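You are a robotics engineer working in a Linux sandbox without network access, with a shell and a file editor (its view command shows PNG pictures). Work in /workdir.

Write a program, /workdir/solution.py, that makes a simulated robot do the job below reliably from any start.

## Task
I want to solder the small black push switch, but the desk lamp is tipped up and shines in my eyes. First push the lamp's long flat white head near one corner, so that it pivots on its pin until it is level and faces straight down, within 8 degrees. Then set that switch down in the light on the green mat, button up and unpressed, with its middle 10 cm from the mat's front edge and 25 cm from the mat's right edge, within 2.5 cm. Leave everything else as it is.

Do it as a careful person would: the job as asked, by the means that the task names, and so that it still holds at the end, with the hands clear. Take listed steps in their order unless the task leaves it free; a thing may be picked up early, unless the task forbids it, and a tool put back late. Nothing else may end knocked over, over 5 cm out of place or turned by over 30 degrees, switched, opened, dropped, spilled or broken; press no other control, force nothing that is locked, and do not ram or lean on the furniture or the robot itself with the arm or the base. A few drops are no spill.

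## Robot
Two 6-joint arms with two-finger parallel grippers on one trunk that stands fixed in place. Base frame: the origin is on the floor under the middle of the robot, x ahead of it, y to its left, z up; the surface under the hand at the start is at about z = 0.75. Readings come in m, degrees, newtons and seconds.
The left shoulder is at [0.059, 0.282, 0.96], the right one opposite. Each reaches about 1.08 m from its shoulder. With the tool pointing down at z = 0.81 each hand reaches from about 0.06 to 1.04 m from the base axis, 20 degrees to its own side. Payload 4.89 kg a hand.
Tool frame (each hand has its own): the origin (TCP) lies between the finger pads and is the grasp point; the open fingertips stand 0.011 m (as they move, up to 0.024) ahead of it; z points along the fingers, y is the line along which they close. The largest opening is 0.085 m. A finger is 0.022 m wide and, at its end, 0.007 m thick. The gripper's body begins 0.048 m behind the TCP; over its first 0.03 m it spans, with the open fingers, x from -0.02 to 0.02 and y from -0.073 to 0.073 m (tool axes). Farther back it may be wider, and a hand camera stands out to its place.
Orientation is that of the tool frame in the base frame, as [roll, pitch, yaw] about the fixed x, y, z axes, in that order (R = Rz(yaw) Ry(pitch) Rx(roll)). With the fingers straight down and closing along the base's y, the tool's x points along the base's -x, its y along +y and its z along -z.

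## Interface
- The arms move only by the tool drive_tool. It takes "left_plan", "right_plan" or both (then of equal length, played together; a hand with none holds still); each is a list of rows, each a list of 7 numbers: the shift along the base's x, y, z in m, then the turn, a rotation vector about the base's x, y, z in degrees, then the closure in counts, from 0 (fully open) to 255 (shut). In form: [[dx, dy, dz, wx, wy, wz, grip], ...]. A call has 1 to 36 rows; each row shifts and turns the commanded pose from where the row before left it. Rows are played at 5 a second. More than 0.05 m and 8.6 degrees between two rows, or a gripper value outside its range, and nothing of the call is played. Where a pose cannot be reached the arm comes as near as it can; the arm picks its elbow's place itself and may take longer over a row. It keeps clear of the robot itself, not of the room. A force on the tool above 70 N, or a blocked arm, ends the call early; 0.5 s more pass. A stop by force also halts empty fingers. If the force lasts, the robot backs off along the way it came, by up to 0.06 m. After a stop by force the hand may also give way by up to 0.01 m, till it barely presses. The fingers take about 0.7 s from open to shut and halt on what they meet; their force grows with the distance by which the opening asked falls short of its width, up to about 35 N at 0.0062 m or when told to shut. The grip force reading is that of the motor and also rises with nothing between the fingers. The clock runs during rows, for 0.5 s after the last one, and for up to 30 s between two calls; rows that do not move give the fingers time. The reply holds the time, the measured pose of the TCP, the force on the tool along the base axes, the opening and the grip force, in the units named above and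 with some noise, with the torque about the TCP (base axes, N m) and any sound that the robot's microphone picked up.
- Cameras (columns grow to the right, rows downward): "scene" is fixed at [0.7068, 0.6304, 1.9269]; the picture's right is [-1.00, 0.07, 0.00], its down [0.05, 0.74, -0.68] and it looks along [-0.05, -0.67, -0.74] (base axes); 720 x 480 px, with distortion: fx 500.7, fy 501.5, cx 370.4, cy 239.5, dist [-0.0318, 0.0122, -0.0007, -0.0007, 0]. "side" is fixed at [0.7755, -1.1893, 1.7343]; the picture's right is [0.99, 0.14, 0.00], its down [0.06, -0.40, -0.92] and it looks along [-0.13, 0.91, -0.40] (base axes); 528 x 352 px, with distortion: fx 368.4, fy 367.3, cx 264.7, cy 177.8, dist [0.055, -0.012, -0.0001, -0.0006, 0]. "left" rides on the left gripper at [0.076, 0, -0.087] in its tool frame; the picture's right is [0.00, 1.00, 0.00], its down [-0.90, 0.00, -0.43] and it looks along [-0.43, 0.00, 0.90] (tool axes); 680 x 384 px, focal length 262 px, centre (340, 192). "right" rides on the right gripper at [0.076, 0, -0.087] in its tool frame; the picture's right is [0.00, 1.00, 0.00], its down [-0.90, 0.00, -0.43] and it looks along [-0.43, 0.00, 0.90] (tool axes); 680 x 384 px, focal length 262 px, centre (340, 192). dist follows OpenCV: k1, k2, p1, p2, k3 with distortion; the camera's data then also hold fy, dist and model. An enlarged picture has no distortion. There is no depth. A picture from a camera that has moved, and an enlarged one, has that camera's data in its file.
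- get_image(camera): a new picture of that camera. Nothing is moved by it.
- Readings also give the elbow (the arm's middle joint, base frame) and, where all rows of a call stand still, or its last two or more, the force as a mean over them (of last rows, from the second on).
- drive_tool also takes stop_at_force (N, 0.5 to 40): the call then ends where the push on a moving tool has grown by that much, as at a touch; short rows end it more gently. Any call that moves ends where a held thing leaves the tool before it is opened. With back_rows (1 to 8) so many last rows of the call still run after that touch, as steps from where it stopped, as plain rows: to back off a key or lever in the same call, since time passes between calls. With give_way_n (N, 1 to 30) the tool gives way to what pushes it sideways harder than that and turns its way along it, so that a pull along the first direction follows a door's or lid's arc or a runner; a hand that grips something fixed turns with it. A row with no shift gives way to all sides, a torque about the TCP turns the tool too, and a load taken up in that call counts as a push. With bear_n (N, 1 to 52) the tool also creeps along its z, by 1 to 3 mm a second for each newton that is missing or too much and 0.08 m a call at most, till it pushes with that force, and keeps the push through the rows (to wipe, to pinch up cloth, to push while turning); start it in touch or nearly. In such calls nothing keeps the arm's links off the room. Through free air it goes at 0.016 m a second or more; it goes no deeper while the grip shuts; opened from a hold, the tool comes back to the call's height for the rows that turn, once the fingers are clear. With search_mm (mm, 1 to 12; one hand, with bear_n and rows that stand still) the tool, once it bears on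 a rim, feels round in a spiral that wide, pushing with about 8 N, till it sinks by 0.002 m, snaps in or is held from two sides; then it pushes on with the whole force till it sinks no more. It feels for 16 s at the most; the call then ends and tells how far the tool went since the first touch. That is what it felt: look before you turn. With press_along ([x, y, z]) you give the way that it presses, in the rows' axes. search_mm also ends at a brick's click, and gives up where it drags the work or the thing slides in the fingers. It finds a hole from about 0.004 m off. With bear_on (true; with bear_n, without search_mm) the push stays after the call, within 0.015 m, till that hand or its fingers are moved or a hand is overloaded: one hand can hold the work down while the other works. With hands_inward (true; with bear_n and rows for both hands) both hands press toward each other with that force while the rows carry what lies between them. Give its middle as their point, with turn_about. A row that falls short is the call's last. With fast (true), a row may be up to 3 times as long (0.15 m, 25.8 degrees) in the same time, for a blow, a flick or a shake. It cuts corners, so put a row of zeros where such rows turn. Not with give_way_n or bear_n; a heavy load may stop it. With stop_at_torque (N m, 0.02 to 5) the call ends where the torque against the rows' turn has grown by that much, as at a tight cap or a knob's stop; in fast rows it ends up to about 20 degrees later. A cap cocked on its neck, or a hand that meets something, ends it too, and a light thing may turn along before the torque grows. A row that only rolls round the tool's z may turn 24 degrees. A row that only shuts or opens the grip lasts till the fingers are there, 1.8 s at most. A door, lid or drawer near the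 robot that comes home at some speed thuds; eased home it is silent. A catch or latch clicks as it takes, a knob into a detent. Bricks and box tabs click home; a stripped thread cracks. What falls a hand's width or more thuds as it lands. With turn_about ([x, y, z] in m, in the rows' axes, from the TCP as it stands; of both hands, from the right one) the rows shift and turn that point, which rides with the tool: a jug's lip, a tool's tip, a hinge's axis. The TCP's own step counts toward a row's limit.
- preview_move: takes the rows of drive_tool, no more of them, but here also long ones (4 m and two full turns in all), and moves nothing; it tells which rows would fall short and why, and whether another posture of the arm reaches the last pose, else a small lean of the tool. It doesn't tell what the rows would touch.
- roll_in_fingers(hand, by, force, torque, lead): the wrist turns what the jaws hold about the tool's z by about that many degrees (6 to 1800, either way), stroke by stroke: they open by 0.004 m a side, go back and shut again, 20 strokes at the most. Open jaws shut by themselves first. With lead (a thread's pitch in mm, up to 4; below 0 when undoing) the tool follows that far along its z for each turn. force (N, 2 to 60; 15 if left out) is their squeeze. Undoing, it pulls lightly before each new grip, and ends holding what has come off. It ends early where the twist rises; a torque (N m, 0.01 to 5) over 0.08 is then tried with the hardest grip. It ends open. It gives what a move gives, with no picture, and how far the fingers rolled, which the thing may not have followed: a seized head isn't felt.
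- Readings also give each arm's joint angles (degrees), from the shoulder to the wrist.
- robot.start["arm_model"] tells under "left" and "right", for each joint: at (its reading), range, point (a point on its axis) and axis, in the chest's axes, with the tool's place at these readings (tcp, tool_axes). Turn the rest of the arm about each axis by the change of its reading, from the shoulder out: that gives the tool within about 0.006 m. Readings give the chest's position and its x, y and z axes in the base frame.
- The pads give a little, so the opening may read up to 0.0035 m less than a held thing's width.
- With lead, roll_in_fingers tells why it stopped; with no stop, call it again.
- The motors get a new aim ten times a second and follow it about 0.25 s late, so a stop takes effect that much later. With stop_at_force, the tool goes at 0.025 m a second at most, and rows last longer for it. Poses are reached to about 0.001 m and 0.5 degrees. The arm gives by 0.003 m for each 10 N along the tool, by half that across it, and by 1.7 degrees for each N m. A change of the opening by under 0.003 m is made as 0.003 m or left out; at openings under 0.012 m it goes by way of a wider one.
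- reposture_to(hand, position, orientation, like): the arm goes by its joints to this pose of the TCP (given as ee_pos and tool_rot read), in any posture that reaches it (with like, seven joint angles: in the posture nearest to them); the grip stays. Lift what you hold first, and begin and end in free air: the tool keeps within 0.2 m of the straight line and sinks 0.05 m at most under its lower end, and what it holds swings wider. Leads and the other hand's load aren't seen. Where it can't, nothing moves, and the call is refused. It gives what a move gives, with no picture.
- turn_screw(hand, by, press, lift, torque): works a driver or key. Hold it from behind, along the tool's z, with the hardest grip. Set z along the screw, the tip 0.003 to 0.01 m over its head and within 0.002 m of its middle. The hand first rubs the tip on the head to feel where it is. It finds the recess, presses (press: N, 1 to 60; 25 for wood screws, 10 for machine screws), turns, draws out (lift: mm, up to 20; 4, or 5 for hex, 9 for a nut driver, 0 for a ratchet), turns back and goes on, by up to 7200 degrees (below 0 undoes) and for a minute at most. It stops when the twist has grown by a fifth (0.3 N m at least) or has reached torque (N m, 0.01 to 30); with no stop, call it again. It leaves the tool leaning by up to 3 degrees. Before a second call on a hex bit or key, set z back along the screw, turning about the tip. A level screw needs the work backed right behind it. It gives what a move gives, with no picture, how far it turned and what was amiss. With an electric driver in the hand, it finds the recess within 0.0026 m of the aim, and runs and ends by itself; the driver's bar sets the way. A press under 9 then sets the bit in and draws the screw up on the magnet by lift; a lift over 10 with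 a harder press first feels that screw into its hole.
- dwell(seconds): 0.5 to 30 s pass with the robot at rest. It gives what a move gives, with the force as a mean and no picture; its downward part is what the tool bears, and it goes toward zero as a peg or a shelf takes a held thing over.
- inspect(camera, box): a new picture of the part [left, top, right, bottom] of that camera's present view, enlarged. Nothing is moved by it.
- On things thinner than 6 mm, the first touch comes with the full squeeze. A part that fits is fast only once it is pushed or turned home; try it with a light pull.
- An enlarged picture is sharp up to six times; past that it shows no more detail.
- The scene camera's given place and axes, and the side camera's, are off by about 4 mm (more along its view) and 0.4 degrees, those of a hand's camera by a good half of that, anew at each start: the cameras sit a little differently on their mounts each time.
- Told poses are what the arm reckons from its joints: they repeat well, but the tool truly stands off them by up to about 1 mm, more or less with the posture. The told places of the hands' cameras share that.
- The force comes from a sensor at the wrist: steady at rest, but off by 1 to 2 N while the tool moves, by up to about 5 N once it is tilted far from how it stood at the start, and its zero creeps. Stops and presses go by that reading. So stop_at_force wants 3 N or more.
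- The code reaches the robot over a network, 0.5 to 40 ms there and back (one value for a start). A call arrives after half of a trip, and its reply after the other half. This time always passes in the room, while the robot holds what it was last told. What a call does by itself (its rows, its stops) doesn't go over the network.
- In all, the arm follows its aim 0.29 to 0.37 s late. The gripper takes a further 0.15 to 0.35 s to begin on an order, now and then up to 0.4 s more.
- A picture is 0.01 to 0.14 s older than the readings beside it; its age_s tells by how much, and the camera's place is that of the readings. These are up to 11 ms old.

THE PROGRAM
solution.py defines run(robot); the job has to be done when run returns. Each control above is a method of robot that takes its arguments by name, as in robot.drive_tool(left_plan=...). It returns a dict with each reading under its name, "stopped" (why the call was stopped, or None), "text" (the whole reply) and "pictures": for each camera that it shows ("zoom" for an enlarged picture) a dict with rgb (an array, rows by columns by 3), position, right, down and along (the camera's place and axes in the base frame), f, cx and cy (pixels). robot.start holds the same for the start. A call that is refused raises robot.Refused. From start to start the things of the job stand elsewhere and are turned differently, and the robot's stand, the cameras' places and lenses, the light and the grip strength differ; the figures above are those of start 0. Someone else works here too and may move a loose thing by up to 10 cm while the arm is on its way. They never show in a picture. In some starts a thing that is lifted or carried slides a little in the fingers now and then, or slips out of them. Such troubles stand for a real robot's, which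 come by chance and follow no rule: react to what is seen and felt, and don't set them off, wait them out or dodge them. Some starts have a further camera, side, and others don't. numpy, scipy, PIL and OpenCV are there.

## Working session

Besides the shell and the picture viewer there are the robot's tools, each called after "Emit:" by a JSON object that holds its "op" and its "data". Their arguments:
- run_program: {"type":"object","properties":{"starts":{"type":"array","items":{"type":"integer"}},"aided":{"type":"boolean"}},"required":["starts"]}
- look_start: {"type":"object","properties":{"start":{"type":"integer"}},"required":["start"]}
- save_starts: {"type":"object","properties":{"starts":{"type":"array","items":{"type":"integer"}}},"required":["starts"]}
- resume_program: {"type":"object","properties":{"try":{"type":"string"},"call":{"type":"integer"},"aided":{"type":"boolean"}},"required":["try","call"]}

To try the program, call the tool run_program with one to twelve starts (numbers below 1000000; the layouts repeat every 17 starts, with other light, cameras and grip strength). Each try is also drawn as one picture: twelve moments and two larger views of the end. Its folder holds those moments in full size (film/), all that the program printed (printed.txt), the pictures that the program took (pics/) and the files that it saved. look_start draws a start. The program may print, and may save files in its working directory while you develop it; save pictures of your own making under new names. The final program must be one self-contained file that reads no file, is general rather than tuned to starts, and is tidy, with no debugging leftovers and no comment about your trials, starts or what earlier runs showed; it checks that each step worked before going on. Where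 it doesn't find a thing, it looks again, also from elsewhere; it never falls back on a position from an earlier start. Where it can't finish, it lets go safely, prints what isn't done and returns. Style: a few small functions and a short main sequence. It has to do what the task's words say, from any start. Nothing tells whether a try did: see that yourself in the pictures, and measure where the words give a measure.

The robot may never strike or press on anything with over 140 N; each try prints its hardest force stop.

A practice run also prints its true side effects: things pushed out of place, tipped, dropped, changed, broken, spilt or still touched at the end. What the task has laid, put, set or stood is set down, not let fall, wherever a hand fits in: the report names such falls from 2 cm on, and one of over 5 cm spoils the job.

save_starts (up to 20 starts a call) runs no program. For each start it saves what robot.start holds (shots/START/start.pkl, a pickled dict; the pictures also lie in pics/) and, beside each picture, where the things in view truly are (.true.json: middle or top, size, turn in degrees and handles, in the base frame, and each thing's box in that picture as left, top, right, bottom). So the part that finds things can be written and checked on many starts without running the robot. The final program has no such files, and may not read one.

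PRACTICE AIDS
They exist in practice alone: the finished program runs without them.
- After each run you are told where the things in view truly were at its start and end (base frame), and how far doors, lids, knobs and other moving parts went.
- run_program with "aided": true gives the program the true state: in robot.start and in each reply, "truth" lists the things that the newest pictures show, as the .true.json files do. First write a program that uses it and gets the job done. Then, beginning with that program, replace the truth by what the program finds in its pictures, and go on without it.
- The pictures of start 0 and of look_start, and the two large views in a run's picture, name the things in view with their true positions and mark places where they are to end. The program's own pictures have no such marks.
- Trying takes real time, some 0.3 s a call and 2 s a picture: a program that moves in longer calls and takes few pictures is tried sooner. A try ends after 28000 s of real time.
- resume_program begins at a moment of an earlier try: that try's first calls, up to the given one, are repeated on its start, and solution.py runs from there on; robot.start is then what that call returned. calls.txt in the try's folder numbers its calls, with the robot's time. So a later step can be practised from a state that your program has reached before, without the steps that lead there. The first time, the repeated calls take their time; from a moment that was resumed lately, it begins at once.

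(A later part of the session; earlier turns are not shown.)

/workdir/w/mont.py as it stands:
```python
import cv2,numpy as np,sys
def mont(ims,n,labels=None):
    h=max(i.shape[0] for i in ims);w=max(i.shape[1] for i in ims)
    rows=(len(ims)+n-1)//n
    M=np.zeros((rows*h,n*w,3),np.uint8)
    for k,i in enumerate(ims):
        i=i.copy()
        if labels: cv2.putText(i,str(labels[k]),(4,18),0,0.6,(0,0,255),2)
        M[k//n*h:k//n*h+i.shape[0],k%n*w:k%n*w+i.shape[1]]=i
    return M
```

```bash
cd /workdir && grep -E "^move|^STOP|^1\.3" runs/004_start0/printed.txt | cut -c1-200; ls runs/004_start0/pics/*.png | xargs -n1 basename | tr '\n' ' '
```

```text
move [ 0.52 -0.1   1.2 ] -> [ 0.5197 -0.1002  1.2   ] [180.0, 49.8, 179.9] [30.8, -6.8, 0.0, 111.1, 149.8, 113.1, 21.1] [1.0, 1.5, 2.0]
move [0.6   0.005 1.12 ] -> [0.5999 0.005  1.121 ] [-0.4, 80.3, -0.5] [39.8, 40.3, 0.0, 100.0, 242.9, 129.3, -8.1] [2.8, 4.5, 6.8]
move [0.6   0.005 1.32 ] -> [0.6004 0.0047 1.3189] [179.9, 70.6, -179.9] [38.9, 11.1, 0.0, 89.0, 165.8, 126.1, 15.0] [2.1, 2.9, 3.6]
move [0.56  0.005 1.5  ] -> [0.5592 0.0053 1.5006] [-180.0, 40.0, 179.7] [36.9, 24.6, 0.0, 19.0, 77.4, 112.9, 30.1] [1.3, 1.1, 1.2]
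move [ 0.6735 -0.0344  1.4201] -> [ 0.6745 -0.0344  1.4199] [179.7, 64.8, -165.2] [24.2, 9.6, 0.0, 72.5, 146.6, 98.3, 4.0] [2.2, 2.9, 4.1]
move [ 0.7675 -0.0344  1.4101] -> [ 0.7669 -0.034   1.4103] [-179.8, 65.1, -164.8] [20.6, 20.7, 0.0, 59.9, 145.6, 95.1, 2.3] [2.1, 3.1, 3.2]
move [ 0.7675 -0.0344  1.3951] -> [ 0.7671 -0.0341  1.3947] [-179.8, 65.2, -164.8] [20.6, 20.3, 0.0, 62.8, 148.3, 95.1, 2.3] [2.2, 3.1, 3.6]
1.375 [-38.0] [-0.23, 0.74, -0.22]
move [ 0.7675 -0.0344  1.3901] -> [ 0.768 -0.035  1.39 ] [179.8, 64.7, -165.1] [20.4, 20.3, 0.0, 63.2, 148.1, 94.9, 2.4] [2.6, 3.3, 3.6]
1.37 [-38.0] [-0.24, 0.76, -0.23]
move [ 0.7675 -0.0344  1.3851] -> [ 0.7674 -0.0341  1.3857] [-179.8, 65.2, -164.8] [20.6, 20.2, 0.0, 64.3, 149.6, 95.1, 2.3] [2.7, 2.4, 3.7]
1.365 [-38.0] [-0.21, 0.77, -0.12]
move [ 0.7675 -0.0344  1.3801] -> [ 0.7672 -0.0344  1.3799] [-179.8, 65.2, -164.8] [20.6, 20.1, 0.0, 65.2, 150.5, 95.1, 2.3] [2.3, 2.7, 3.8]
1.36 [-38.0] [-0.21, 0.77, -0.16]
move [ 0.7675 -0.0344  1.3751] -> [ 0.7663 -0.0344  1.3772] [179.8, 64.9, -165.1] [20.5, 20.0, 0.0, 65.7, 150.5, 94.9, 2.4] [1.4, 3.2, 7.4]
1.355 [-38.0] [-0.21, 0.77, -0.16]
move [ 0.7675 -0.0344  1.3701] -> [ 0.7643 -0.0346  1.3741] [179.6, 65.2, -165.2] [20.5, 19.7, 0.0, 66.7, 151.5, 94.8, 2.4] [-4.8, 3.4, 12.4]
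1.35 [-34.1] [-0.17, 0.7, -0.15]
move [ 0.7675 -0.0344  1.3671] -> [ 0.7625 -0.0345  1.3713] [180.0, 65.1, -165.2] [20.7, 19.7, 0.0, 67.1, 151.7, 95.3, 2.5] [-15.8, 1.7, 17.1]
1.347 [-28.6] [-0.21, 0.85, -0.2]
move [ 0.7635 -0.0344  1.4001] -> [ 0.7729 -0.0343  1.389 ] [-179.7, 64.4, -165.1] [20.5, 21.1, 0.0, 61.9, 147.3, 95.3, 2.4] [2.1, 2.8, 2.8]
move [ 0.6435 -0.0344  1.4201] -> [ 0.6438 -0.0344  1.4207] [-179.5, 65.3, -164.4] [25.8, 6.2, 0.0, 76.7, 147.8, 99.7, 4.3] [2.0, 2.7, 3.1]
move [0.6   0.005 1.12 ] -> [0.5991 0.0047 1.1206] [-0.1, 80.3, 0.2] [39.7, 40.2, 0.0, 100.3, 243.1, 128.8, -7.9] [2.5, 4.3, 5.7]
move [0.6   0.005 1.32 ] -> [0.6007 0.0052 1.3196] [-179.5, 70.1, -179.7] [39.0, 11.2, 0.0, 88.4, 164.5, 126.5, 15.4] [1.5, 3.0, 3.1]
move [0.56  0.005 1.5  ] -> [0.5596 0.005  1.5002] [179.8, 39.9, 179.8] [36.8, 24.5, 0.0, 19.2, 77.5, 112.5, 30.0] [0.9, 1.7, 1.2]
move [ 0.52 -0.1   1.2 ] -> [ 0.5199 -0.1     1.1998] [-180.0, 50.1, -179.7] [30.7, -6.8, 0.0, 111.4, 150.6, 112.9, 20.6] [1.4, 2.1, 2.7]
move [ 0.55 -0.1   0.95] -> [ 0.5501 -0.0998  0.9494] [-179.7, -0.1, -180.0] [20.0, 16.5, 0.0, 100.2, 116.5, 90.2, 20.0] [-0.6, 0.4, 0.1]
move [ 0.735  -0.064   0.8346] -> [ 0.7351 -0.064   0.8355] [-179.9, 39.6, 179.9] [22.1, 43.6, 0.0, 97.9, 178.9, 104.0, 17.5] [0.8, 1.1, 1.7]
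move [ 0.7575 -0.103   0.8346] -> [ 0.7577 -0.1027  0.8345] [-179.9, 40.5, -119.9] [4.3, 42.4, 0.0, 97.2, 165.4, 57.6, -48.1] [2.7, 1.9, 1.3]
move [ 0.7575 -0.025   0.8346] -> [ 0.7573 -0.0247  0.8336] [179.3, 39.9, 119.7] [31.1, 56.0, 0.0, 60.9, 116.7, 129.9, 91.2] [-1.6, 0.7, 1.2]
move [ 0.65 -0.1   0.85] -> [ 0.6508 -0.0996  0.8504] [-179.6, 0.1, 180.0] [17.1, 33.6, 0.0, 90.7, 124.4, 90.4, 17.1] [-0.2, 0.5, 0.3]
move [ 0.644 -0.05   0.79 ] -> [ 0.6438 -0.05    0.7898] [179.9, 0.0, -180.0] [21.2, 40.6, 0.0, 89.1, 129.8, 89.9, 21.1] [-0.2, 0.3, 0.8]
STOP stopped in row 15 (right hand): the force on the tool changed by as much as was asked; the commanded pose now lies on the row's line, as far along as the tool got
move [ 0.644 -0.05   0.77 ] -> [ 0.6439 -0.05    0.7767] [179.9, 0.0, -180.0] [21.2, 41.8, 0.0, 89.4, 131.2, 89.9, 21.1] [0.0, 0.4, 1.1]
move [ 0.644 -0.05   0.79 ] -> [ 0.6437 -0.0498  0.7902] [179.9, 0.0, -180.0] [21.2, 40.6, 0.0, 89.2, 129.8, 89.9, 21.1] [-0.4, 0.5, 0.1]
move [ 0.644 -0.05   0.79 ] -> [ 0.6437 -0.0498  0.7902] [179.9, 0.0, -180.0] [21.2, 40.6, 0.0, 89.2, 129.8, 89.9, 21.1] [-0.4, 0.3, 0.1]
STOP stopped in row 16 (right hand): the force on the tool changed by as much as was asked; the commanded pose now lies on the row's line, as far along as the tool got
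move [ 0.644 -0.05   0.77 ] -> [ 0.6444 -0.05    0.7769] [179.9, 0.0, -180.0] [21.1, 41.8, 0.0, 89.4, 131.1, 89.9, 21.1] [-0.3, 0.2, 1.1]
move [ 0.644 -0.05   0.79 ] -> [ 0.6441 -0.0501  0.7895] [179.9, 0.0, -180.0] [21.1, 40.7, 0.0, 89.1, 129.8, 89.9, 21.1] [-1.0, -0.1, -0.2]
move [ 0.644 -0.05   0.79 ] -> [ 0.644  -0.0501  0.7901] [-179.6, 0.0, -180.0] [21.3, 40.7, 0.0, 88.9, 129.4, 90.3, 21.3] [-0.6, 0.5, 0.3]
STOP stopped in row 17 (right hand): the force on the tool changed by as much as was asked; the commanded pose now lies on the row's line, as far along as the tool got
move [ 0.644 -0.05   0.77 ] -> [ 0.644  -0.0501  0.7765] [179.9, 0.0, -180.0] [21.1, 41.8, 0.0, 89.4, 131.2, 89.9, 21.1] [0.1, 0.4, 1.2]
move [ 0.644 -0.05   0.79 ] -> [ 0.6439 -0.0502  0.7903] [179.9, 0.0, -180.0] [21.1, 40.6, 0.0, 89.2, 129.8, 89.9, 21.1] [-0.2, 0.6, 0.4]
000_left.png 000_right.png 000_scene.png 000_side.png 003_right.png 006_right.png 008_right.png 012_right.png 014_right.png 016_right.png 018_right.png 020_right.png 023_right.png 025_right.png 027_right.png 028_side.png 033_right.png 035_right.png 037_right.png 041_right.png 043_right.png 044_zoom.png 047_right.png 048_zoom.png 050_right.png 051_zoom.png 
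```

```bash
cd /workdir && python3 -c "
import sys;sys.path.insert(0,'w')
from mont import *
n=['003_right','006_right','008_right','012_right','020_right','027_right','028_side','033_right','041_right','044_zoom','048_zoom','051_zoom']
ims=[cv2.imread(f'runs/004_start0/pics/{k}.png') for k in n]
cv2.imwrite('w/m.png',mont(ims,3,n))
"
```

```text
(no output)
```

View /workdir/w/m.png

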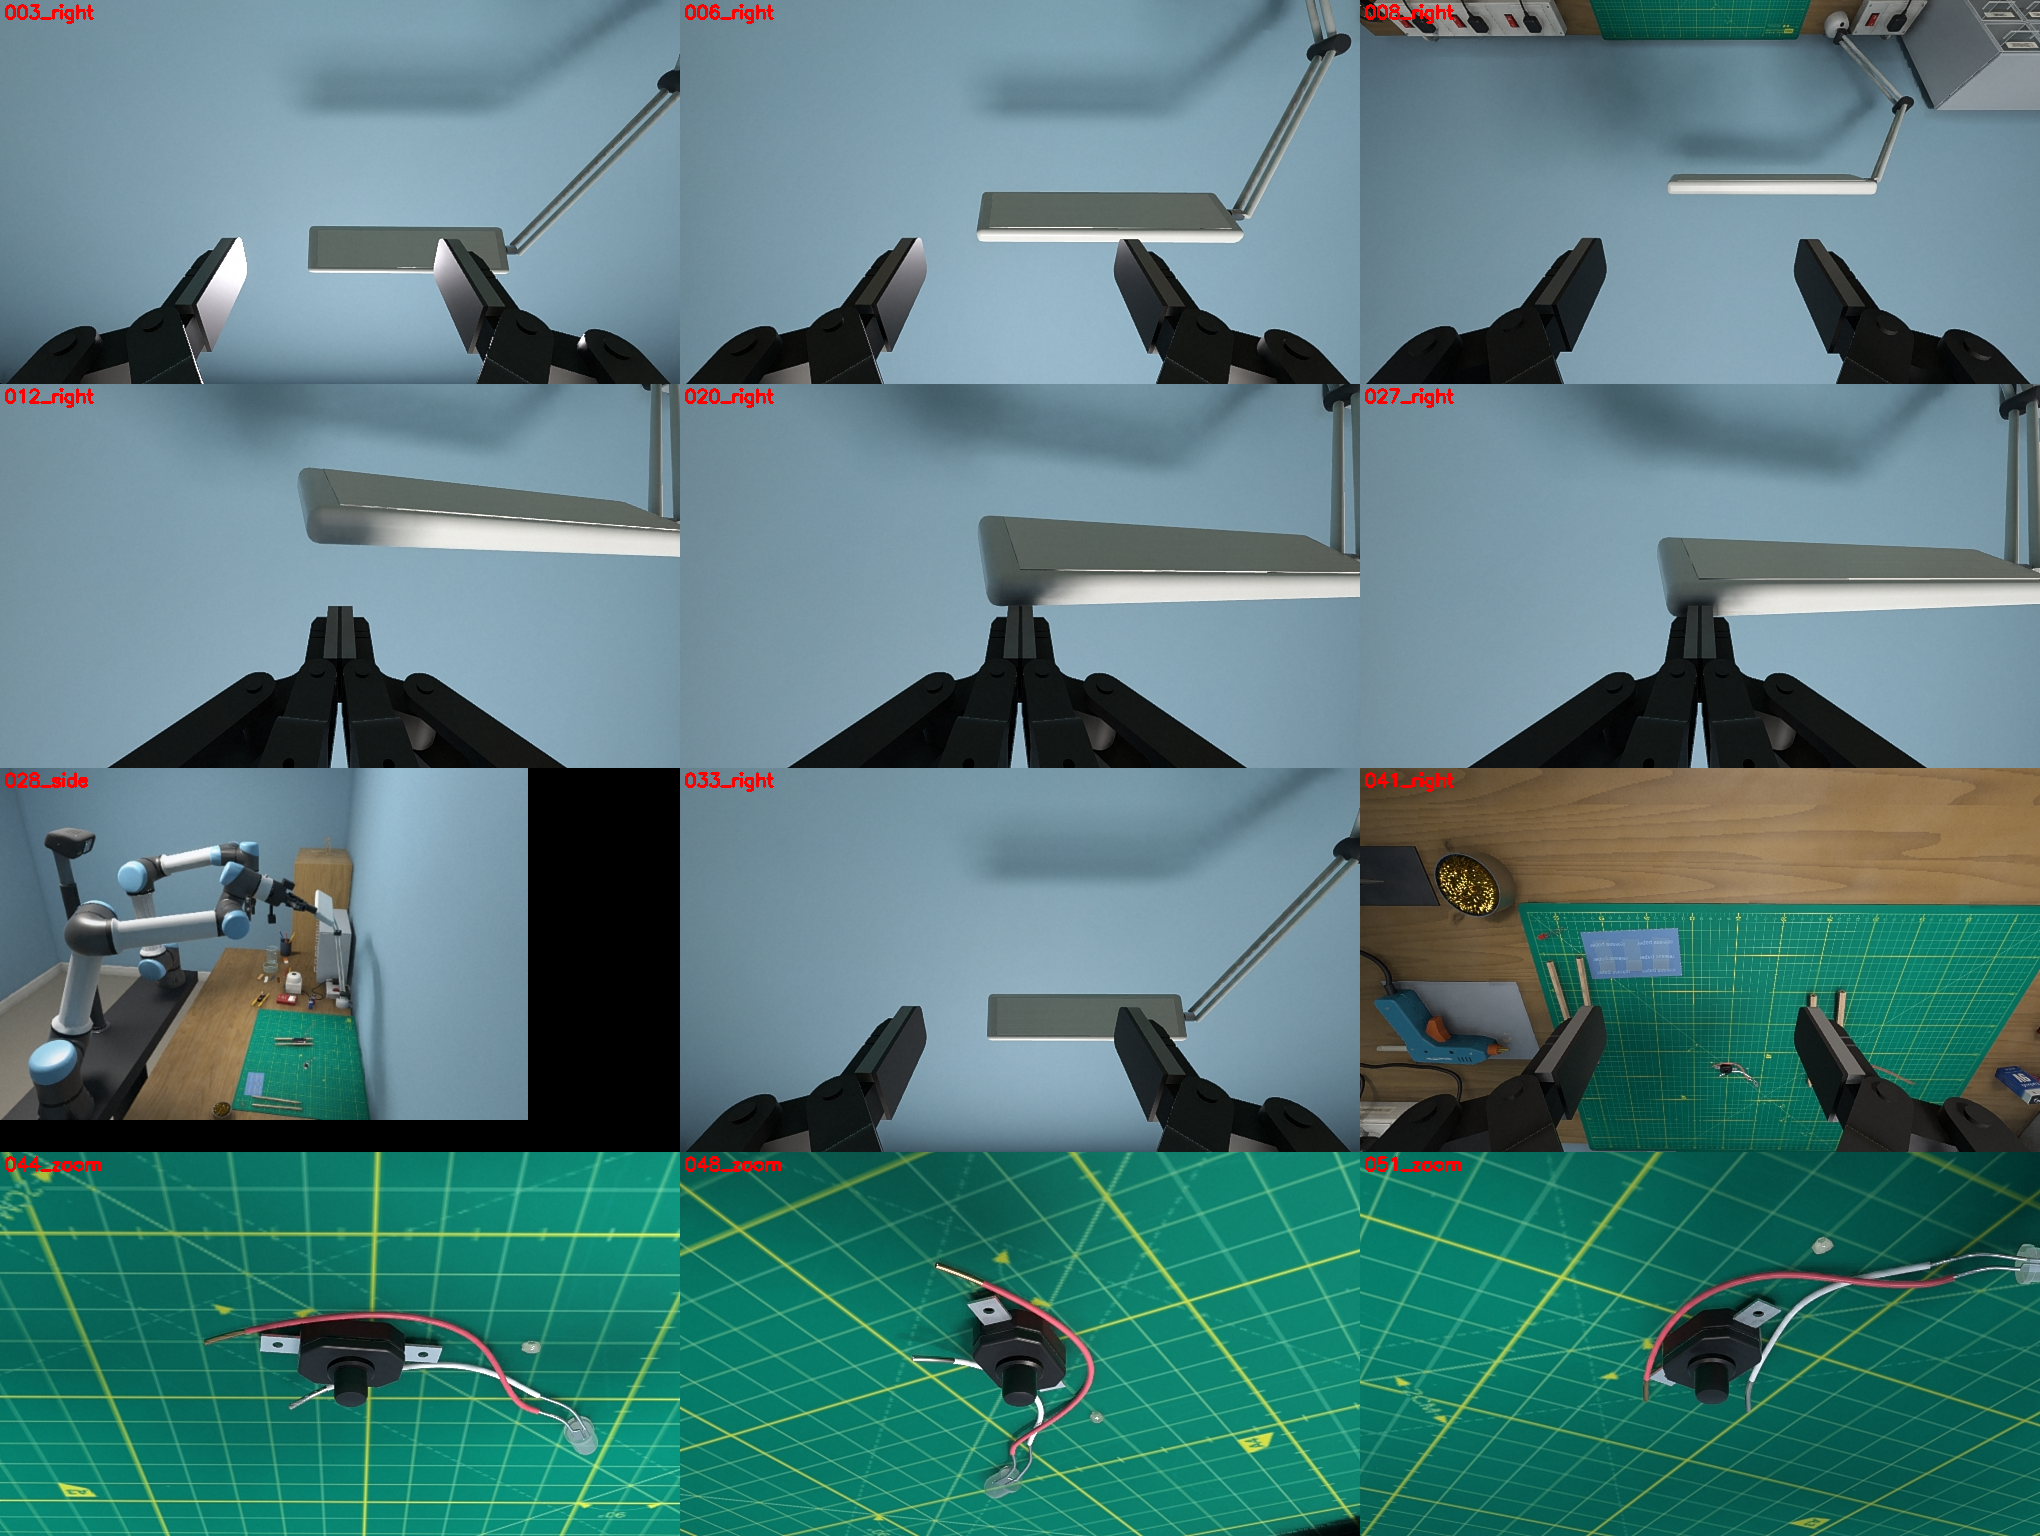

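```bash
cd /workdir && cat > w/io_.py <<'E'
import json,cv2,numpy as np
def load(p):
    d=json.load(open(p+'.json'))
    for k in ('position','right','down','along','dist'):
        if k in d: d[k]=np.array(d[k],float)
    d['rgb']=cv2.imread(p+'.png')[:,:,::-1].copy()
    return d
E
cat > w/t1.py <<'E'
import sys;sys.path.insert(0,'w')
from io_ import *;from mont import *
ims=[]
for k in ['003','006','008','012','027']:
    p=load(f'runs/004_start0/pics/{k}_right')
    f=cv2.GaussianBlur(p['rgb'].astype(np.float32),(0,0),0.7)+4
    c=np.log(f[...,2]/f[...,0])
    print(k,np.percentile(c,[5,25,50,75,95]))
    ims.append(cv2.applyColorMap(np.clip(c*400+50,0,255).astype(np.uint8),cv2.COLORMAP_JET))
cv2.imwrite('w/m.png',mont(ims,2))
E
python3 w/t1.py
```

```text
003 [0.05392071 0.27966017 0.30388647 0.31979477 0.36256215]
006 [-0.02430953  0.27798362  0.30226526  0.31583639  0.35269694]
008 [-0.02269487  0.28496339  0.30603307  0.33077029  0.38727126]
012 [-0.00098186  0.27504069  0.29205237  0.30677413  0.3628573 ]
027 [-0.00981778  0.27236112  0.29432951  0.31008016  0.37311892]
```

View /workdir/w/m.png

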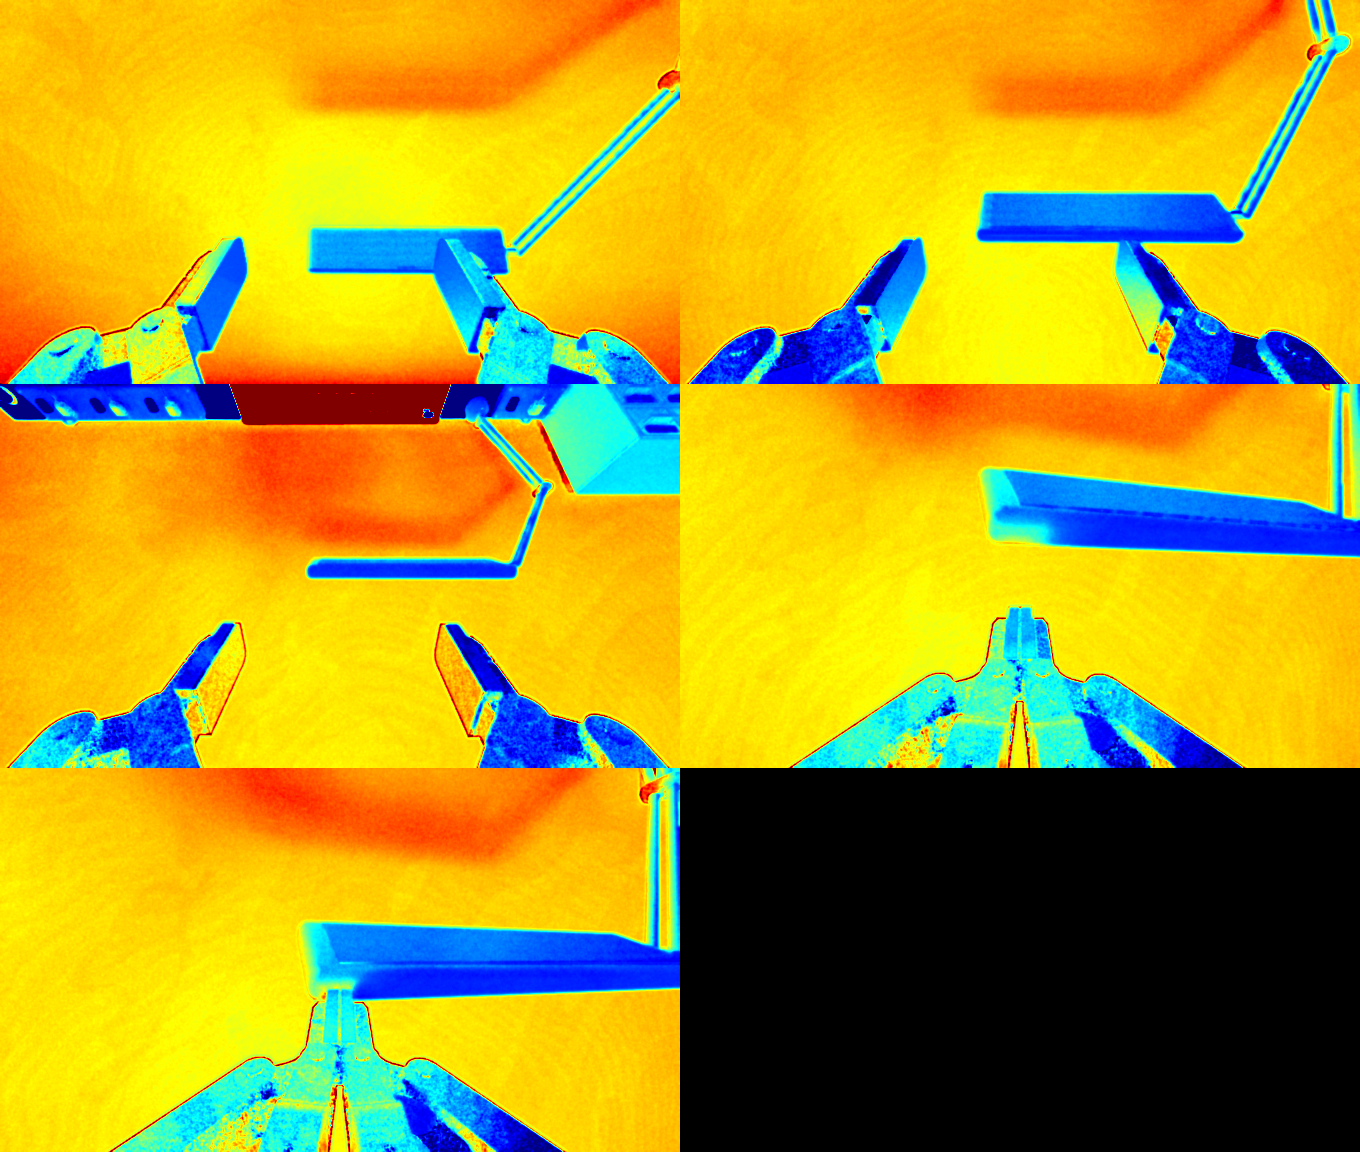

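```bash
cd /workdir && cat > w/t2.py <<'E'
import sys;sys.path.insert(0,'w')
from io_ import *;from mont import *
from scipy.spatial.transform import Rotation as Rot
from scipy.optimize import least_squares
from scipy import ndimage as ndi
def rays(p,uv):
    uv=np.asarray(uv,float).reshape(-1,2)
    d=p['along']+np.outer((uv[:,0]-p['cx'])/p['f'],p['right'])+np.outer((uv[:,1]-p['cy'])/p['f'],p['down'])
    return d/np.linalg.norm(d,axis=1,keepdims=True)
def outline(p):
    f=cv2.GaussianBlur(p['rgb'].astype(np.float32),(0,0),0.7)+4
    c=np.log(f[...,2]/f[...,0]);c=np.median(c)-c
    m=((c>0.12)&(f.mean(2)>55)).astype(np.uint8)
    m=cv2.morphologyEx(m,cv2.MORPH_OPEN,np.ones((7,25),np.uint8))
    n,l,st,ce=cv2.connectedComponentsWithStats(m)
    i=max((i for i in range(1,n) if st[i,1]>3),key=lambda i:st[i,2])
    m=(l==i).astype(np.uint8)
    cn=max(cv2.findContours(m,cv2.RETR_EXTERNAL,cv2.CHAIN_APPROX_NONE)[0],key=len)[:,0].astype(float)
    t=np.roll(cn,-3,0)-np.roll(cn,3,0);nr=np.c_[-t[:,1],t[:,0]];nr/=np.linalg.norm(nr,axis=1,keepdims=True)
    s=np.arange(-4,5.01,0.25)
    P=cn[:,None]+s[None,:,None]*nr[:,None]
    prof=np.stack([ndi.map_coordinates(f[...,k],[P[...,1],P[...,0]],order=1) for k in range(3)],-1)
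    out=[]
    for q,pr in zip(P,prof):
        a,b=pr[2:6].mean(0),pr[-4:].mean(0)
        cb=np.log(b[2]/b[0])
        if np.median(np.log(f[::8,::8,2]/f[::8,::8,0]))-cb>0.06 or b.mean()<55: continue
        g=np.linalg.norm(np.gradient(pr,axis=0),axis=1)[6:-6]**2
        g=np.maximum(g-0.4*g.max(),0)
        out.append((q[6:-6]*g[:,None]).sum(0)/g.sum())
    return np.array(out)
def gap(o,d,c,R,half,r):
    o=(o-c)@R;d=d@R
    t0=-(o*d).sum(1);lo=t0-0.2;hi=t0+0.2
    def sdf(t):
        q=np.abs(o+t[:,None]*d)-(half-r)
        return np.linalg.norm(np.maximum(q,0),axis=1)+np.minimum(q.max(1),0)-r
    for _ in range(28):
        a=lo+(hi-lo)*0.382;b=lo+(hi-lo)*0.618;k=sdf(a)<sdf(b)
        hi=np.where(k,b,hi);lo=np.where(k,lo,a)
    return sdf((lo+hi)/2)
if __name__=='__main__':
  for ks,ang in ((['003','006','008'],-38),(['033','035','037'],-40)):
    O=[];D=[];ims=[]
    for k in ks:
        p=load(f'runs/004_start0/pics/{k}_right');uv=outline(p)
        im=cv2.resize(p['rgb'][:,:,::-1],None,fx=2,fy=2)
        for u in uv: cv2.circle(im,(int(u[0]*2+1),int(u[1]*2+1)),0,(0,0,255))
        ims.append(im[300:600,500:1200])
        d=rays(p,uv+0.5)[::2];D.append(d);O.append(np.tile(p['position'],(len(d),1)))
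    O=np.vstack(O);D=np.vstack(D)
    def res(x):
        R=Rot.from_euler('yz',[-x[3],x[4]],degrees=True).as_matrix()
        return gap(O,D,x[:3],R,x[5:8],x[8])*1000
    x0=np.array([.811,.105,1.337,ang,0,.037,.16,.01,.007])
    r=least_squares(res,x0,loss='soft_l1',f_scale=0.5,x_scale=[.001]*3+[1,1]+[.001]*4,diff_step=1e-4)
    print(np.round(r.x,4),np.median(np.abs(r.fun)))
    r=least_squares(lambda x:res(np.r_[x[:3],ang,x[4:]]),x0,loss='soft_l1',f_scale=0.5,x_scale=[.001]*3+[1,1]+[.001]*4,diff_step=1e-4)
    print(np.round(r.x,4),np.median(np.abs(r.fun)))
    cv2.imwrite('w/m.png',mont(ims,2))
E
python3 w/t2.py
```

```text
[ 7.80900e-01  1.06800e-01  1.35130e+00 -4.26914e+01  2.45500e-01
  7.37000e-02  1.61400e-01  0.00000e+00  1.20000e-03] 3.0283504525666777e-05
[ 8.08700e-01  1.07300e-01  1.33850e+00 -8.65228e+01  2.37200e-01
  3.47000e-02  1.50200e-01  9.50000e-03  5.40000e-03] 0.28634872800881955
[ 8.09000e-01  1.01700e-01  1.33960e+00 -5.35574e+01  4.94000e-02
  3.65000e-02  1.78600e-01  0.00000e+00 -2.50000e-03] 2.8729198297671593e-05
[ 8.10800e-01  1.06900e-01  1.33860e+00 -4.00009e+01  3.55000e-02
  3.33000e-02  1.49800e-01  8.40000e-03 -1.96000e-02] 0.20970900950044447
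```

```bash
cd /workdir && cat > w/lib.py <<'E'
import numpy as np, cv2
from scipy.spatial.transform import Rotation as Rot
DOWN = Rot.from_euler('xyz',[180,0,180],degrees=True)
class Arm:
    def __init__(s,robot,side):
        s.r=robot;s.side=side;s.st=robot.start;s.grip=0;s.sync()
    def sync(s): s.cp,s.cR=s.pos,s.rot
    @property
    def pos(s): return np.array(s.st[s.side+'_ee_pos'])
    @property
    def rot(s): return Rot.from_euler('xyz',s.st[s.side+'_tool_rot'],degrees=True)
    def rows(s,p,R=None,step=0.04,turn=7.5):
        d=np.array(p)-s.cp
        R=s.cR if R is None else R
        w=(R*s.cR.inv()).as_rotvec(degrees=True)
        n=int(max(1,np.ceil(np.linalg.norm(d)/step),np.ceil(np.linalg.norm(w)/turn)))
        s.cp,s.cR=np.array(p,float),R
        return [[*(d/n),*(w/n),s.grip]]*n
    def drive(s,rows,**k):
        for i in range(0,len(rows),36):
            s.st=s.r.drive_tool(**{s.side+'_plan':[[float(v) for v in r] for r in rows[i:i+36]]},**k)
            if s.st['stopped']: print('STOP',s.st['stopped']);s.sync();break
        if np.linalg.norm(s.pos-s.cp)>0.008: print('SHORT',s.st['text'][-300:]);s.sync()
        return s.st
    def move(s,p,R=None,step=0.04,**k):
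        s.drive(s.rows(p,R,step),**k)
        print('move',np.round(p,4),'->',s.pos,s.st[s.side+'_tool_rot'],s.st[s.side+'_joint angles'],s.st[s.side+'_contact_force'])
    def preview(s,p,R):
        d=np.array(p)-s.cp;w=(R*s.cR.inv()).as_rotvec(degrees=True)
        r=s.r.preview_move(**{s.side+'_plan':[[*map(float,d),*map(float,w),0]]})
        print('preview',p,r['text'][:400]);return r
def Ry(a): return Rot.from_euler('y',a,degrees=True)
def Rz(a): return Rot.from_euler('z',a,degrees=True)
def Rx(a): return Rot.from_euler('x',a,degrees=True)
E
cat w/lib.py > solution.py; cat >> solution.py <<'E'
def now(r): return [t['now'] for t in r['truth'] if t['name']=='lamp head']
def views(robot,a,y,order):
    for z,pitch,x in ((1.15,108,0.60),(1.50,45,0.55))[::order]:
        a.move([x,y,z],Ry(-pitch)*DOWN)
        r=robot.get_image(camera='right')
        print('VIEW',now(r))
def run(robot):
    T={t['name']:t for t in robot.start['truth']}
    a=Arm(robot,'right')
    sw=np.array(T['push switch']['centre']);lc=np.array(T['lamp head']['centre']);pv=np.array(T['lamp head']['pivot'])
    a.move([0.52,-0.15,1.2],Ry(-50)*DOWN)
    views(robot,a,lc[1]-0.1,1)
    a.grip=255
    R=Rz(20)*Ry(-68)*DOWN
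    zt=R.apply([0,0,1]);xt=R.apply([1,0,0])
    def tcp(tip): return np.array(tip)-0.024*zt-0.011*xt
    y=lc[1]-0.15+0.022
    o=np.array([pv[0],y,pv[2]])
    a.move(tcp(o+[-0.1,0,0.06]),R)
    a.move(tcp(o+[-0.008,0,0.045]),R)
    for th in (38,30,20,10,5,0):
        a.move(tcp(o+Ry(th).apply([-0.022,0,0.012])),R,step=0.003)
        r=robot.get_image(camera='right') if th in (38,0) else a.st
        print('PUSH',th,now(r),a.st['right_wrist_torque'])
    a.move(tcp(o+[-0.022,0,0.04]),R,step=0.01)
    a.grip=0
    a.move(tcp(o+[-0.15,0,0.07]),R)
    views(robot,a,lc[1]-0.1,-1)
    a.move([0.55,-0.1,1.0],DOWN)
    a.move([sw[0]-0.08,sw[1],0.95],DOWN)
    robot.get_image(camera='right')
    a.move(sw+[0,0,0.07],DOWN)
    p=robot.get_image(camera='right')['pictures']['right']
    d=sw-p['position'];u=p['cx']+p['f']*d@p['right']/(d@p['along']);v=p['cy']+p['f']*d@p['down']/(d@p['along'])
    robot.inspect(camera='right',box=[int(u-85),int(v-48),int(u+85),int(v+48)])
E
```

```text
(no output)
```

Emit:
{"op": "run_program", "data": {"starts": [1,3,7], "aided": true}}

```text
start 1: the program ran to its end; ended at 31 s after 27 calls; force stops 0; side effects: none; picture: runs/005_start1/film.png
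truly, at the start (base frame, m): lamp head middle [0.811, 0.055, 1.337], turned to -38.0 degrees (shut -40.0, open 40.0); push switch middle [0.782, -0.119, 0.756], turned 146.0 degrees; craft mat top [0.691, -0.05, 0.753], turned -90.0 degrees
truly, at the end (base frame, m): lamp head middle [0.81, 0.055, 1.337], turned to -5.2 degrees (shut -40.0, open 40.0); push switch middle [0.782, -0.119, 0.756], turned 146.0 degrees; craft mat top [0.691, -0.05, 0.753], turned -90.0 degrees; push switch button middle [0.782, -0.119, 0.762], slid to -0.0 (shut 0.0, open 0.002); wire middle [0.781, -0.105, 0.754]; wire middle [0.791, -0.101, 0.755]; glue crumb middle [0.781, -0.082, 0.754], turned -70.0 degrees; wired led middle [0.807, -0.072, 0.756], turned 24.0 degrees; craft mat middle [0.766, -0.05, 0.751], turned -90.0 degrees; glued pencil middle [0.731, -0.002, 0.762], turned 9.0 degrees; battery clip middle [0.771, 0.022, 0.762], turned -81.0 degrees; taped battery middle [0.744, 0.018, 0.762], turned -81.0 degrees; wire middle [0.736, 0.02, 0.772]; glued pencil middle [0.727, 0.033, 0.762], turned 9.0 degrees; pencil middle [0.69, -0.295, 0.756], turned -2.0 degrees; release card middle [0.601, -0.23, 0.753], turned -87.0 degrees
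truly, parts that move: lamp head turns from -40 (shut) to 40 (open) degrees: -38 at the start, -38 to -5.2 on the way, -5.2 at the end; glue gun trigger slides from 0 (shut) to 10 (open) mm: -0 at the start, -0 to -0 on the way, -0 at the end; push switch button slides from 0 (shut) to 2 (open) mm: -0 at the start, -0 to -0 on the way, -0 at the end
e [ 0.55  -0.045  1.5  ] -> [ 0.5495 -0.0456  1.4996] [180.0, 44.9, -179.9] [33.7, 10.5, 0.0, 43.6, 93.9, 113.0, 25.3] [-0.5, -1.5, 1.0]
VIEW [-38.0]
move [ 0.693  -0.0792  1.4142] -> [ 0.6917 -0.0795  1.4135] [-179.1, 67.7, -159.2] [16.5, 6.7, 0.0, 78.8, 153.2, 86.8, -1.7] [-2.4, -3.5, 1.2]
move [ 0.785  -0.0792  1.3992] -> [ 0.7841 -0.0794  1.3991] [179.9, 68.0, -160.1] [13.8, 18.3, 0.0, 66.8, 153.0, 84.2, -2.3] [-2.2, -3.3, 2.0]
move [ 0.783  -0.0792  1.3772] -> [ 0.7817 -0.0797  1.38  ] [179.9, 68.4, -160.2] [13.8, 17.8, 0.0, 70.5, 156.6, 84.2, -2.2] [-1.4, -2.9, 6.0]
PUSH 38 [-35.4] [0.12, 0.14, 0.34]
move [ 0.7799 -0.0792  1.3756] -> [ 0.779  -0.0797  1.3777] [180.0, 68.4, -160.1] [13.9, 17.4, 0.0, 71.3, 157.0, 84.4, -2.2] [0.1, -4.7, 5.3]
PUSH 30 [-29.8] [0.13, 0.15, 0.4]
move [ 0.7764 -0.0792  1.373 ] -> [ 0.7764 -0.0799  1.3751] [180.0, 68.4, -160.1] [14.0, 17.1, 0.0, 72.2, 157.6, 84.5, -2.2] [0.9, -5.3, 4.8]
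PUSH 20 [-23.8] [0.14, 0.18, 0.45]
move [ 0.7734 -0.0792  1.3698] -> [ 0.773  -0.0796  1.3715] [180.0, 68.5, -160.1] [14.1, 16.6, 0.0, 73.4, 158.3, 84.7, -2.1] [1.5, -4.0, 5.8]
PUSH 10 [-14.0] [0.1, 0.15, 0.32]
move [ 0.7721 -0.0792  1.3681] -> [ 0.7721 -0.0796  1.3704] [179.9, 68.5, -160.1] [14.1, 16.5, 0.0, 73.7, 158.5, 84.5, -2.1] [1.3, -3.0, 5.2]
PUSH 5 [-11.1] [0.18, 0.07, 0.41]
move [ 0.771  -0.0792  1.3662] -> [ 0.7704 -0.0799  1.3683] [179.9, 68.5, -160.1] [14.1, 16.3, 0.0, 74.3, 159.0, 84.5, -2.1] [0.7, -2.7, 5.6]
PUSH 0 [-5.4] [0.16, 0.06, 0.37]
move [ 0.771  -0.0792  1.3942] -> [ 0.7707 -0.0797  1.3941] [179.9, 68.1, -160.1] [14.1, 16.4, 0.0, 70.1, 154.4, 84.5, -2.2] [-1.1, -3.0, 1.6]
move [ 0.643  -0.0792  1.4242] -> [ 0.6426 -0.0796  1.4236] [-179.4, 67.9, -159.5] [18.3, 1.1, 0.0, 83.5, 152.4, 88.5, -0.8] [-1.5, -2.7, 1.4]
move [ 0.55  -0.045  1.5  ] -> [ 0.5495 -0.0451  1.5003] [180.0, 45.2, -179.7] [33.9, 10.5, 0.0, 43.8, 94.3, 113.2, 25.1] [-0.3, -2.5, 1.0]
VIEW [-5.2]
move [ 0.6   -0.045  1.15 ] -> [ 0.5993 -0.0454  1.15  ] [-0.5, 72.1, -0.2] [34.4, 38.3, 0.0, 104.2, 253.8, 122.3, -11.9] [-0.1, -5.1, 4.0]
VIEW [-5.2]
move [ 0.55 -0.1   1.  ] -> [ 0.5499 -0.1008  1.0009] [-179.8, 0.0, -179.9] [19.9, 13.6, 0.0, 95.8, 109.4, 90.2, 19.8] [0.0, 0.3, 0.1]
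move [ 0.702 -0.119  0.95 ] -> [ 0.7029 -0.1201  0.9498] [-179.8, -0.2, -179.9] [14.2, 32.3, 0.0, 76.7, 108.7, 90.2, 14.1] [0.2, -0.3, -0.1]
move [ 0.782 -0.119  0.826] -> [ 0.7821 -0.1198  0.8261] [-179.8, -0.1, -179.9] [12.8, 48.7, 0.0, 67.4, 115.9, 90.2, 12.7] [0.0, 0.2, -0.5]

start 3: the program ran to its end; ended at 32 s after 27 calls; force stops 0; side effects: none; picture: runs/005_start3/film.png
truly, at the start (base frame, m): lamp head middle [0.911, 0.055, 1.337], turned to -38.0 degrees (shut -40.0, open 40.0); push switch middle [0.901, -0.113, 0.756], turned -109.0 degrees; craft mat top [0.791, -0.05, 0.753], turned -90.0 degrees
truly, at the end (base frame, m): lamp head middle [0.91, 0.055, 1.337], turned to -7.1 degrees (shut -40.0, open 40.0); push switch middle [0.901, -0.113, 0.756], turned -109.0 degrees; craft mat top [0.791, -0.05, 0.753], turned -90.0 degrees; push switch button middle [0.901, -0.113, 0.762], slid to -0.0 (shut 0.0, open 0.002); wire middle [0.891, -0.101, 0.755]; wire middle [0.881, -0.105, 0.754]; glue crumb middle [0.881, -0.082, 0.754], turned -70.0 degrees; wired led middle [0.907, -0.072, 0.756], turned 24.0 degrees; craft mat middle [0.866, -0.05, 0.751], turned -90.0 degrees; glued pencil middle [0.831, -0.002, 0.762], turned 9.0 degrees; battery clip middle [0.871, 0.022, 0.762], turned -81.0 degrees; taped battery middle [0.844, 0.018, 0.762], turned -81.0 degrees; wire middle [0.836, 0.02, 0.772]; glued pencil middle [0.827, 0.033, 0.762], turned 9.0 degrees; pencil middle [0.79, -0.295, 0.756], turned -2.0 degrees; wire middle [0.884, 0.104, 0.756]
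truly, parts that move: lamp head turns from -40 (shut) to 40 (open) degrees: -38 at the start, -38 to -7.1 on the way, -7.1 at the end; glue gun trigger slides from 0 (shut) to 10 (open) mm: -0 at the start, -0 to -0 on the way, -0 at the end; push switch button slides from 0 (shut) to 2 (open) mm: -0 at the start, -0 to -0 on the way, -0 at the end
]
move [ 0.55  -0.045  1.5  ] -> [ 0.5494 -0.0457  1.5004] [179.7, 45.1, 179.9] [33.8, 10.4, 0.0, 43.8, 94.2, 113.0, 25.3] [0.0, 0.9, -1.0]
VIEW [-38.0]
move [ 0.793  -0.0792  1.4142] -> [ 0.7927 -0.08    1.4137] [179.9, 67.7, -160.2] [13.6, 19.6, 0.0, 62.7, 149.9, 84.1, -2.4] [-0.2, 1.0, -0.5]
move [ 0.885  -0.0792  1.3992] -> [ 0.8849 -0.0799  1.3985] [179.8, 67.7, -160.3] [11.7, 33.3, 0.0, 44.5, 145.2, 82.3, -3.1] [0.0, 1.3, -1.1]
move [ 0.883  -0.0792  1.3772] -> [ 0.8828 -0.0799  1.3794] [179.8, 68.1, -160.3] [11.7, 32.3, 0.0, 49.1, 149.3, 82.4, -3.0] [0.6, 1.6, 4.5]
PUSH 38 [-36.3] [-0.05, -0.02, -0.04]
move [ 0.8799 -0.0792  1.3756] -> [ 0.8798 -0.0799  1.3772] [179.8, 68.0, -160.3] [11.8, 31.8, 0.0, 50.3, 149.9, 82.4, -3.0] [1.0, 1.0, 3.0]
PUSH 30 [-30.4] [-0.04, -0.03, 0.01]
move [ 0.8764 -0.0792  1.373 ] -> [ 0.8766 -0.0797  1.3745] [179.8, 68.0, -160.3] [11.8, 31.2, 0.0, 51.6, 150.6, 82.5, -3.0] [1.8, 1.2, 2.4]
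PUSH 20 [-23.8] [-0.05, -0.08, -0.04]
move [ 0.8734 -0.0792  1.3698] -> [ 0.8736 -0.08    1.3714] [179.8, 68.1, -160.3] [11.9, 30.7, 0.0, 53.0, 151.5, 82.6, -2.9] [2.5, 1.5, 3.2]
PUSH 10 [-15.3] [-0.03, -0.11, -0.03]
move [ 0.8721 -0.0792  1.3681] -> [ 0.8722 -0.0799  1.3695] [179.8, 68.1, -160.3] [11.9, 30.4, 0.0, 53.7, 152.0, 82.6, -2.9] [1.5, 1.2, 3.7]
PUSH 5 [-10.5] [-0.02, -0.11, -0.02]
move [ 0.871  -0.0792  1.3662] -> [ 0.8713 -0.0798  1.3685] [179.9, 68.2, -160.2] [11.9, 30.2, 0.0, 54.2, 152.3, 82.6, -2.9] [2.2, 1.3, 3.2]
PUSH 0 [-7.2] [-0.01, -0.14, 0.0]
move [ 0.871  -0.0792  1.3942] -> [ 0.8707 -0.0797  1.3936] [179.8, 67.7, -160.3] [11.9, 30.8, 0.0, 49.2, 147.5, 82.6, -3.0] [0.0, 1.2, -0.7]
move [ 0.743  -0.0792  1.4242] -> [ 0.7429 -0.0802  1.4232] [179.4, 68.1, -160.6] [14.8, 13.1, 0.0, 70.0, 151.1, 85.1, -1.7] [0.2, 1.6, -1.0]
move [ 0.55  -0.045  1.5  ] -> [ 0.5498 -0.0457  1.4993] [180.0, 45.2, -179.9] [33.8, 10.4, 0.0, 44.1, 94.4, 113.2, 25.1] [-0.2, 0.9, -1.2]
VIEW [-7.1]
move [ 0.6   -0.045  1.15 ] -> [ 0.5999 -0.0459  1.1495] [0.5, 72.1, 0.6] [34.3, 38.4, 0.0, 104.1, 253.8, 122.3, -11.6] [-1.7, 1.5, -0.9]
VIEW [-7.1]
move [ 0.55 -0.1   1.  ] -> [ 0.5502 -0.1011  0.9996] [179.7, 0.0, 179.8] [19.7, 13.5, 0.0, 96.1, 109.7, 89.8, 19.9] [0.1, -0.1, 0.1]
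move [ 0.821 -0.113  0.95 ] -> [ 0.822  -0.1144  0.9497] [179.8, -0.1, 179.9] [12.4, 49.0, 0.0, 47.8, 96.8, 89.7, 12.5] [0.0, -0.2, -0.1]
move [ 0.901 -0.113  0.826] -> [ 0.9011 -0.1145  0.8254] [179.8, -0.1, 179.9] [11.3, 68.6, 0.0, 28.4, 96.9, 89.8, 11.4] [0.1, 0.2, 0.0]

start 7: the program ran to its end; ended at 32 s after 27 calls; force stops 0; side effects: none; picture: runs/005_start7/film.png
truly, at the start (base frame, m): lamp head middle [0.911, 0.155, 1.337], turned to -38.0 degrees (shut -40.0, open 40.0); push switch middle [0.88, -0.011, 0.757], turned 163.0 degrees; craft mat top [0.791, 0.05, 0.753], turned -90.0 degrees
truly, at the end (base frame, m): lamp head middle [0.91, 0.155, 1.337], turned to -6.0 degrees (shut -40.0, open 40.0); push switch middle [0.88, -0.011, 0.757], turned 163.0 degrees; craft mat top [0.791, 0.05, 0.753], turned -90.0 degrees; push switch button middle [0.88, -0.011, 0.763], slid to -0.0 (shut 0.0, open 0.002); wire middle [0.88, -0.005, 0.754]; wire middle [0.891, -0.001, 0.754]; glue crumb middle [0.881, 0.018, 0.754], turned -70.0 degrees; wired led middle [0.906, 0.028, 0.756], turned 24.0 degrees; craft mat middle [0.866, 0.05, 0.751], turned -90.0 degrees; glued pencil middle [0.831, 0.098, 0.762], turned 9.0 degrees; battery clip middle [0.871, 0.122, 0.762], turned -81.0 degrees; wire middle [0.836, 0.12, 0.772]; taped battery middle [0.844, 0.118, 0.762], turned -81.0 degrees; glued pencil middle [0.827, 0.133, 0.762], turned 9.0 degrees; pencil middle [0.79, -0.195, 0.756], turned -2.0 degrees; wire middle [0.884, 0.204, 0.756]
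truly, parts that move: lamp head turns from -40 (shut) to 40 (open) degrees: -38 at the start, -38 to -6 on the way, -6 at the end; glue gun trigger slides from 0 (shut) to 10 (open) mm: -0 at the start, -0 to -0 on the way, -0 at the end; push switch button slides from 0 (shut) to 2 (open) mm: -0 at the start, -0 to -0 on the way, -0 at the end
4, 72.3, -0.3] [43.3, 46.1, 0.0, 87.5, 247.1, 130.6, -16.0] [1.4, -2.8, 0.5]
VIEW [-38.0]
move [0.55  0.055 1.5  ] -> [0.5505 0.0557 1.4985] [179.8, 45.0, 179.9] [42.6, 27.1, 0.0, 18.8, 82.4, 118.5, 33.1] [2.4, -1.8, -0.5]
VIEW [-38.0]
move [0.793  0.0208 1.4142] -> [0.7921 0.0203 1.4136] [179.6, 67.9, -160.6] [22.8, 28.0, 0.0, 50.8, 146.6, 92.8, 1.3] [2.4, -2.7, -0.7]
move [0.885  0.0208 1.3992] -> [0.8841 0.0205 1.3974] [179.5, 67.8, -160.7] [19.9, 43.4, 0.0, 27.5, 138.8, 90.0, 0.2] [2.5, -2.4, -1.0]
move [0.883  0.0208 1.3772] -> [0.8817 0.021  1.3804] [179.4, 68.3, -160.8] [20.0, 41.6, 0.0, 33.8, 143.6, 90.1, 0.3] [2.6, -1.6, 5.4]
PUSH 38 [-36.0] [0.16, -0.01, 0.38]
move [0.8799 0.0208 1.3756] -> [0.879  0.021  1.3781] [179.4, 68.2, -160.8] [20.1, 40.9, 0.0, 35.3, 144.4, 90.1, 0.3] [3.1, -1.1, 4.2]
PUSH 30 [-30.4] [0.19, 0.02, 0.43]
move [0.8764 0.0208 1.373 ] -> [0.8754 0.0213 1.3748] [179.4, 68.2, -160.8] [20.2, 40.1, 0.0, 37.2, 145.5, 90.3, 0.4] [4.0, -2.0, 3.8]
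PUSH 20 [-23.0] [0.22, -0.03, 0.46]
move [0.8734 0.0208 1.3698] -> [0.873  0.0212 1.3718] [179.4, 68.3, -160.8] [20.3, 39.4, 0.0, 38.8, 146.5, 90.4, 0.4] [3.6, -2.1, 3.5]
PUSH 10 [-15.4] [0.27, -0.11, 0.49]
move [0.8721 0.0208 1.3681] -> [0.8714 0.021  1.3704] [179.4, 68.3, -160.8] [20.3, 39.1, 0.0, 39.6, 147.0, 90.4, 0.4] [3.8, -1.1, 4.1]
PUSH 5 [-11.0] [0.22, -0.07, 0.41]
move [0.871  0.0208 1.3662] -> [0.8702 0.0209 1.3683] [179.4, 68.3, -160.8] [20.3, 38.8, 0.0, 40.4, 147.5, 90.4, 0.4] [3.9, -1.1, 3.6]
PUSH 0 [-6.2] [0.23, -0.09, 0.41]
move [0.871  0.0208 1.3942] -> [0.8706 0.0209 1.3933] [179.5, 67.8, -160.7] [20.3, 40.2, 0.0, 33.8, 141.9, 90.5, 0.4] [2.4, -2.8, -1.0]
move [0.743  0.0208 1.4242] -> [0.7423 0.0209 1.4241] [179.5, 68.0, -160.2] [24.5, 21.6, 0.0, 58.5, 148.0, 93.9, 1.8] [2.6, -2.6, -0.7]
move [0.55  0.055 1.5  ] -> [0.5492 0.0551 1.4988] [-180.0, 45.1, -180.0] [42.7, 27.0, 0.0, 19.2, 82.5, 118.7, 33.1] [2.2, -2.0, -0.7]
VIEW [-6.0]
move [0.6   0.055 1.15 ] -> [0.5993 0.0549 1.1493] [-0.6, 72.1, -0.6] [43.3, 46.2, 0.0, 87.4, 247.5, 130.7, -16.3] [1.1, -2.3, 0.8]
VIEW [-6.0]
move [ 0.55 -0.1   1.  ] -> [ 0.5502 -0.0996  1.0001] [179.8, 0.0, 180.0] [19.9, 13.7, 0.0, 95.9, 109.6, 89.8, 19.9] [0.3, 0.5, 0.3]
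move [ 0.8   -0.011  0.95 ] -> [ 0.8001 -0.0105  0.9495] [-180.0, -0.2, 180.0] [19.8, 54.1, 0.0, 38.4, 92.4, 89.9, 19.8] [-0.1, 0.2, 0.6]
move [ 0.88  -0.011  0.827] -> [ 0.8803 -0.0105  0.8271] [179.9, 0.0, -180.0] [18.1, 77.9, 0.0, 9.2, 87.1, 89.9, 18.1] [0.2, -0.1, 0.4]
```

```bash
cd /workdir && for r in 005_start1 005_start3 005_start7; do ls runs/$r/pics/*.png | xargs -n1 basename | tr '\n' ' '; echo; done; python3 -c "
import sys,glob;sys.path.insert(0,'w')
from mont import *
ims=[]
for r in ['005_start1','005_start3','005_start7']:
    f=sorted(glob.glob(f'runs/{r}/pics/*.png'))[4:]
    ims.append([cv2.imread(f[k]) for k in (0,4,5,6,8)])
cv2.imwrite('w/m.png',mont([ims[j][i] for i in range(5) for j in range(3)],3))
"
```

```text
000_left.png 000_right.png 000_scene.png 000_side.png 003_right.png 006_right.png 011_right.png 018_right.png 022_right.png 025_right.png 029_right.png 031_right.png 032_zoom.png 
000_left.png 000_right.png 000_scene.png 000_side.png 003_right.png 006_right.png 011_right.png 017_right.png 022_right.png 025_right.png 029_right.png 031_right.png 032_zoom.png 
000_left.png 000_right.png 000_scene.png 000_side.png 003_right.png 006_right.png 011_right.png 017_right.png 022_right.png 025_right.png 029_right.png 031_right.png 032_zoom.png 
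```

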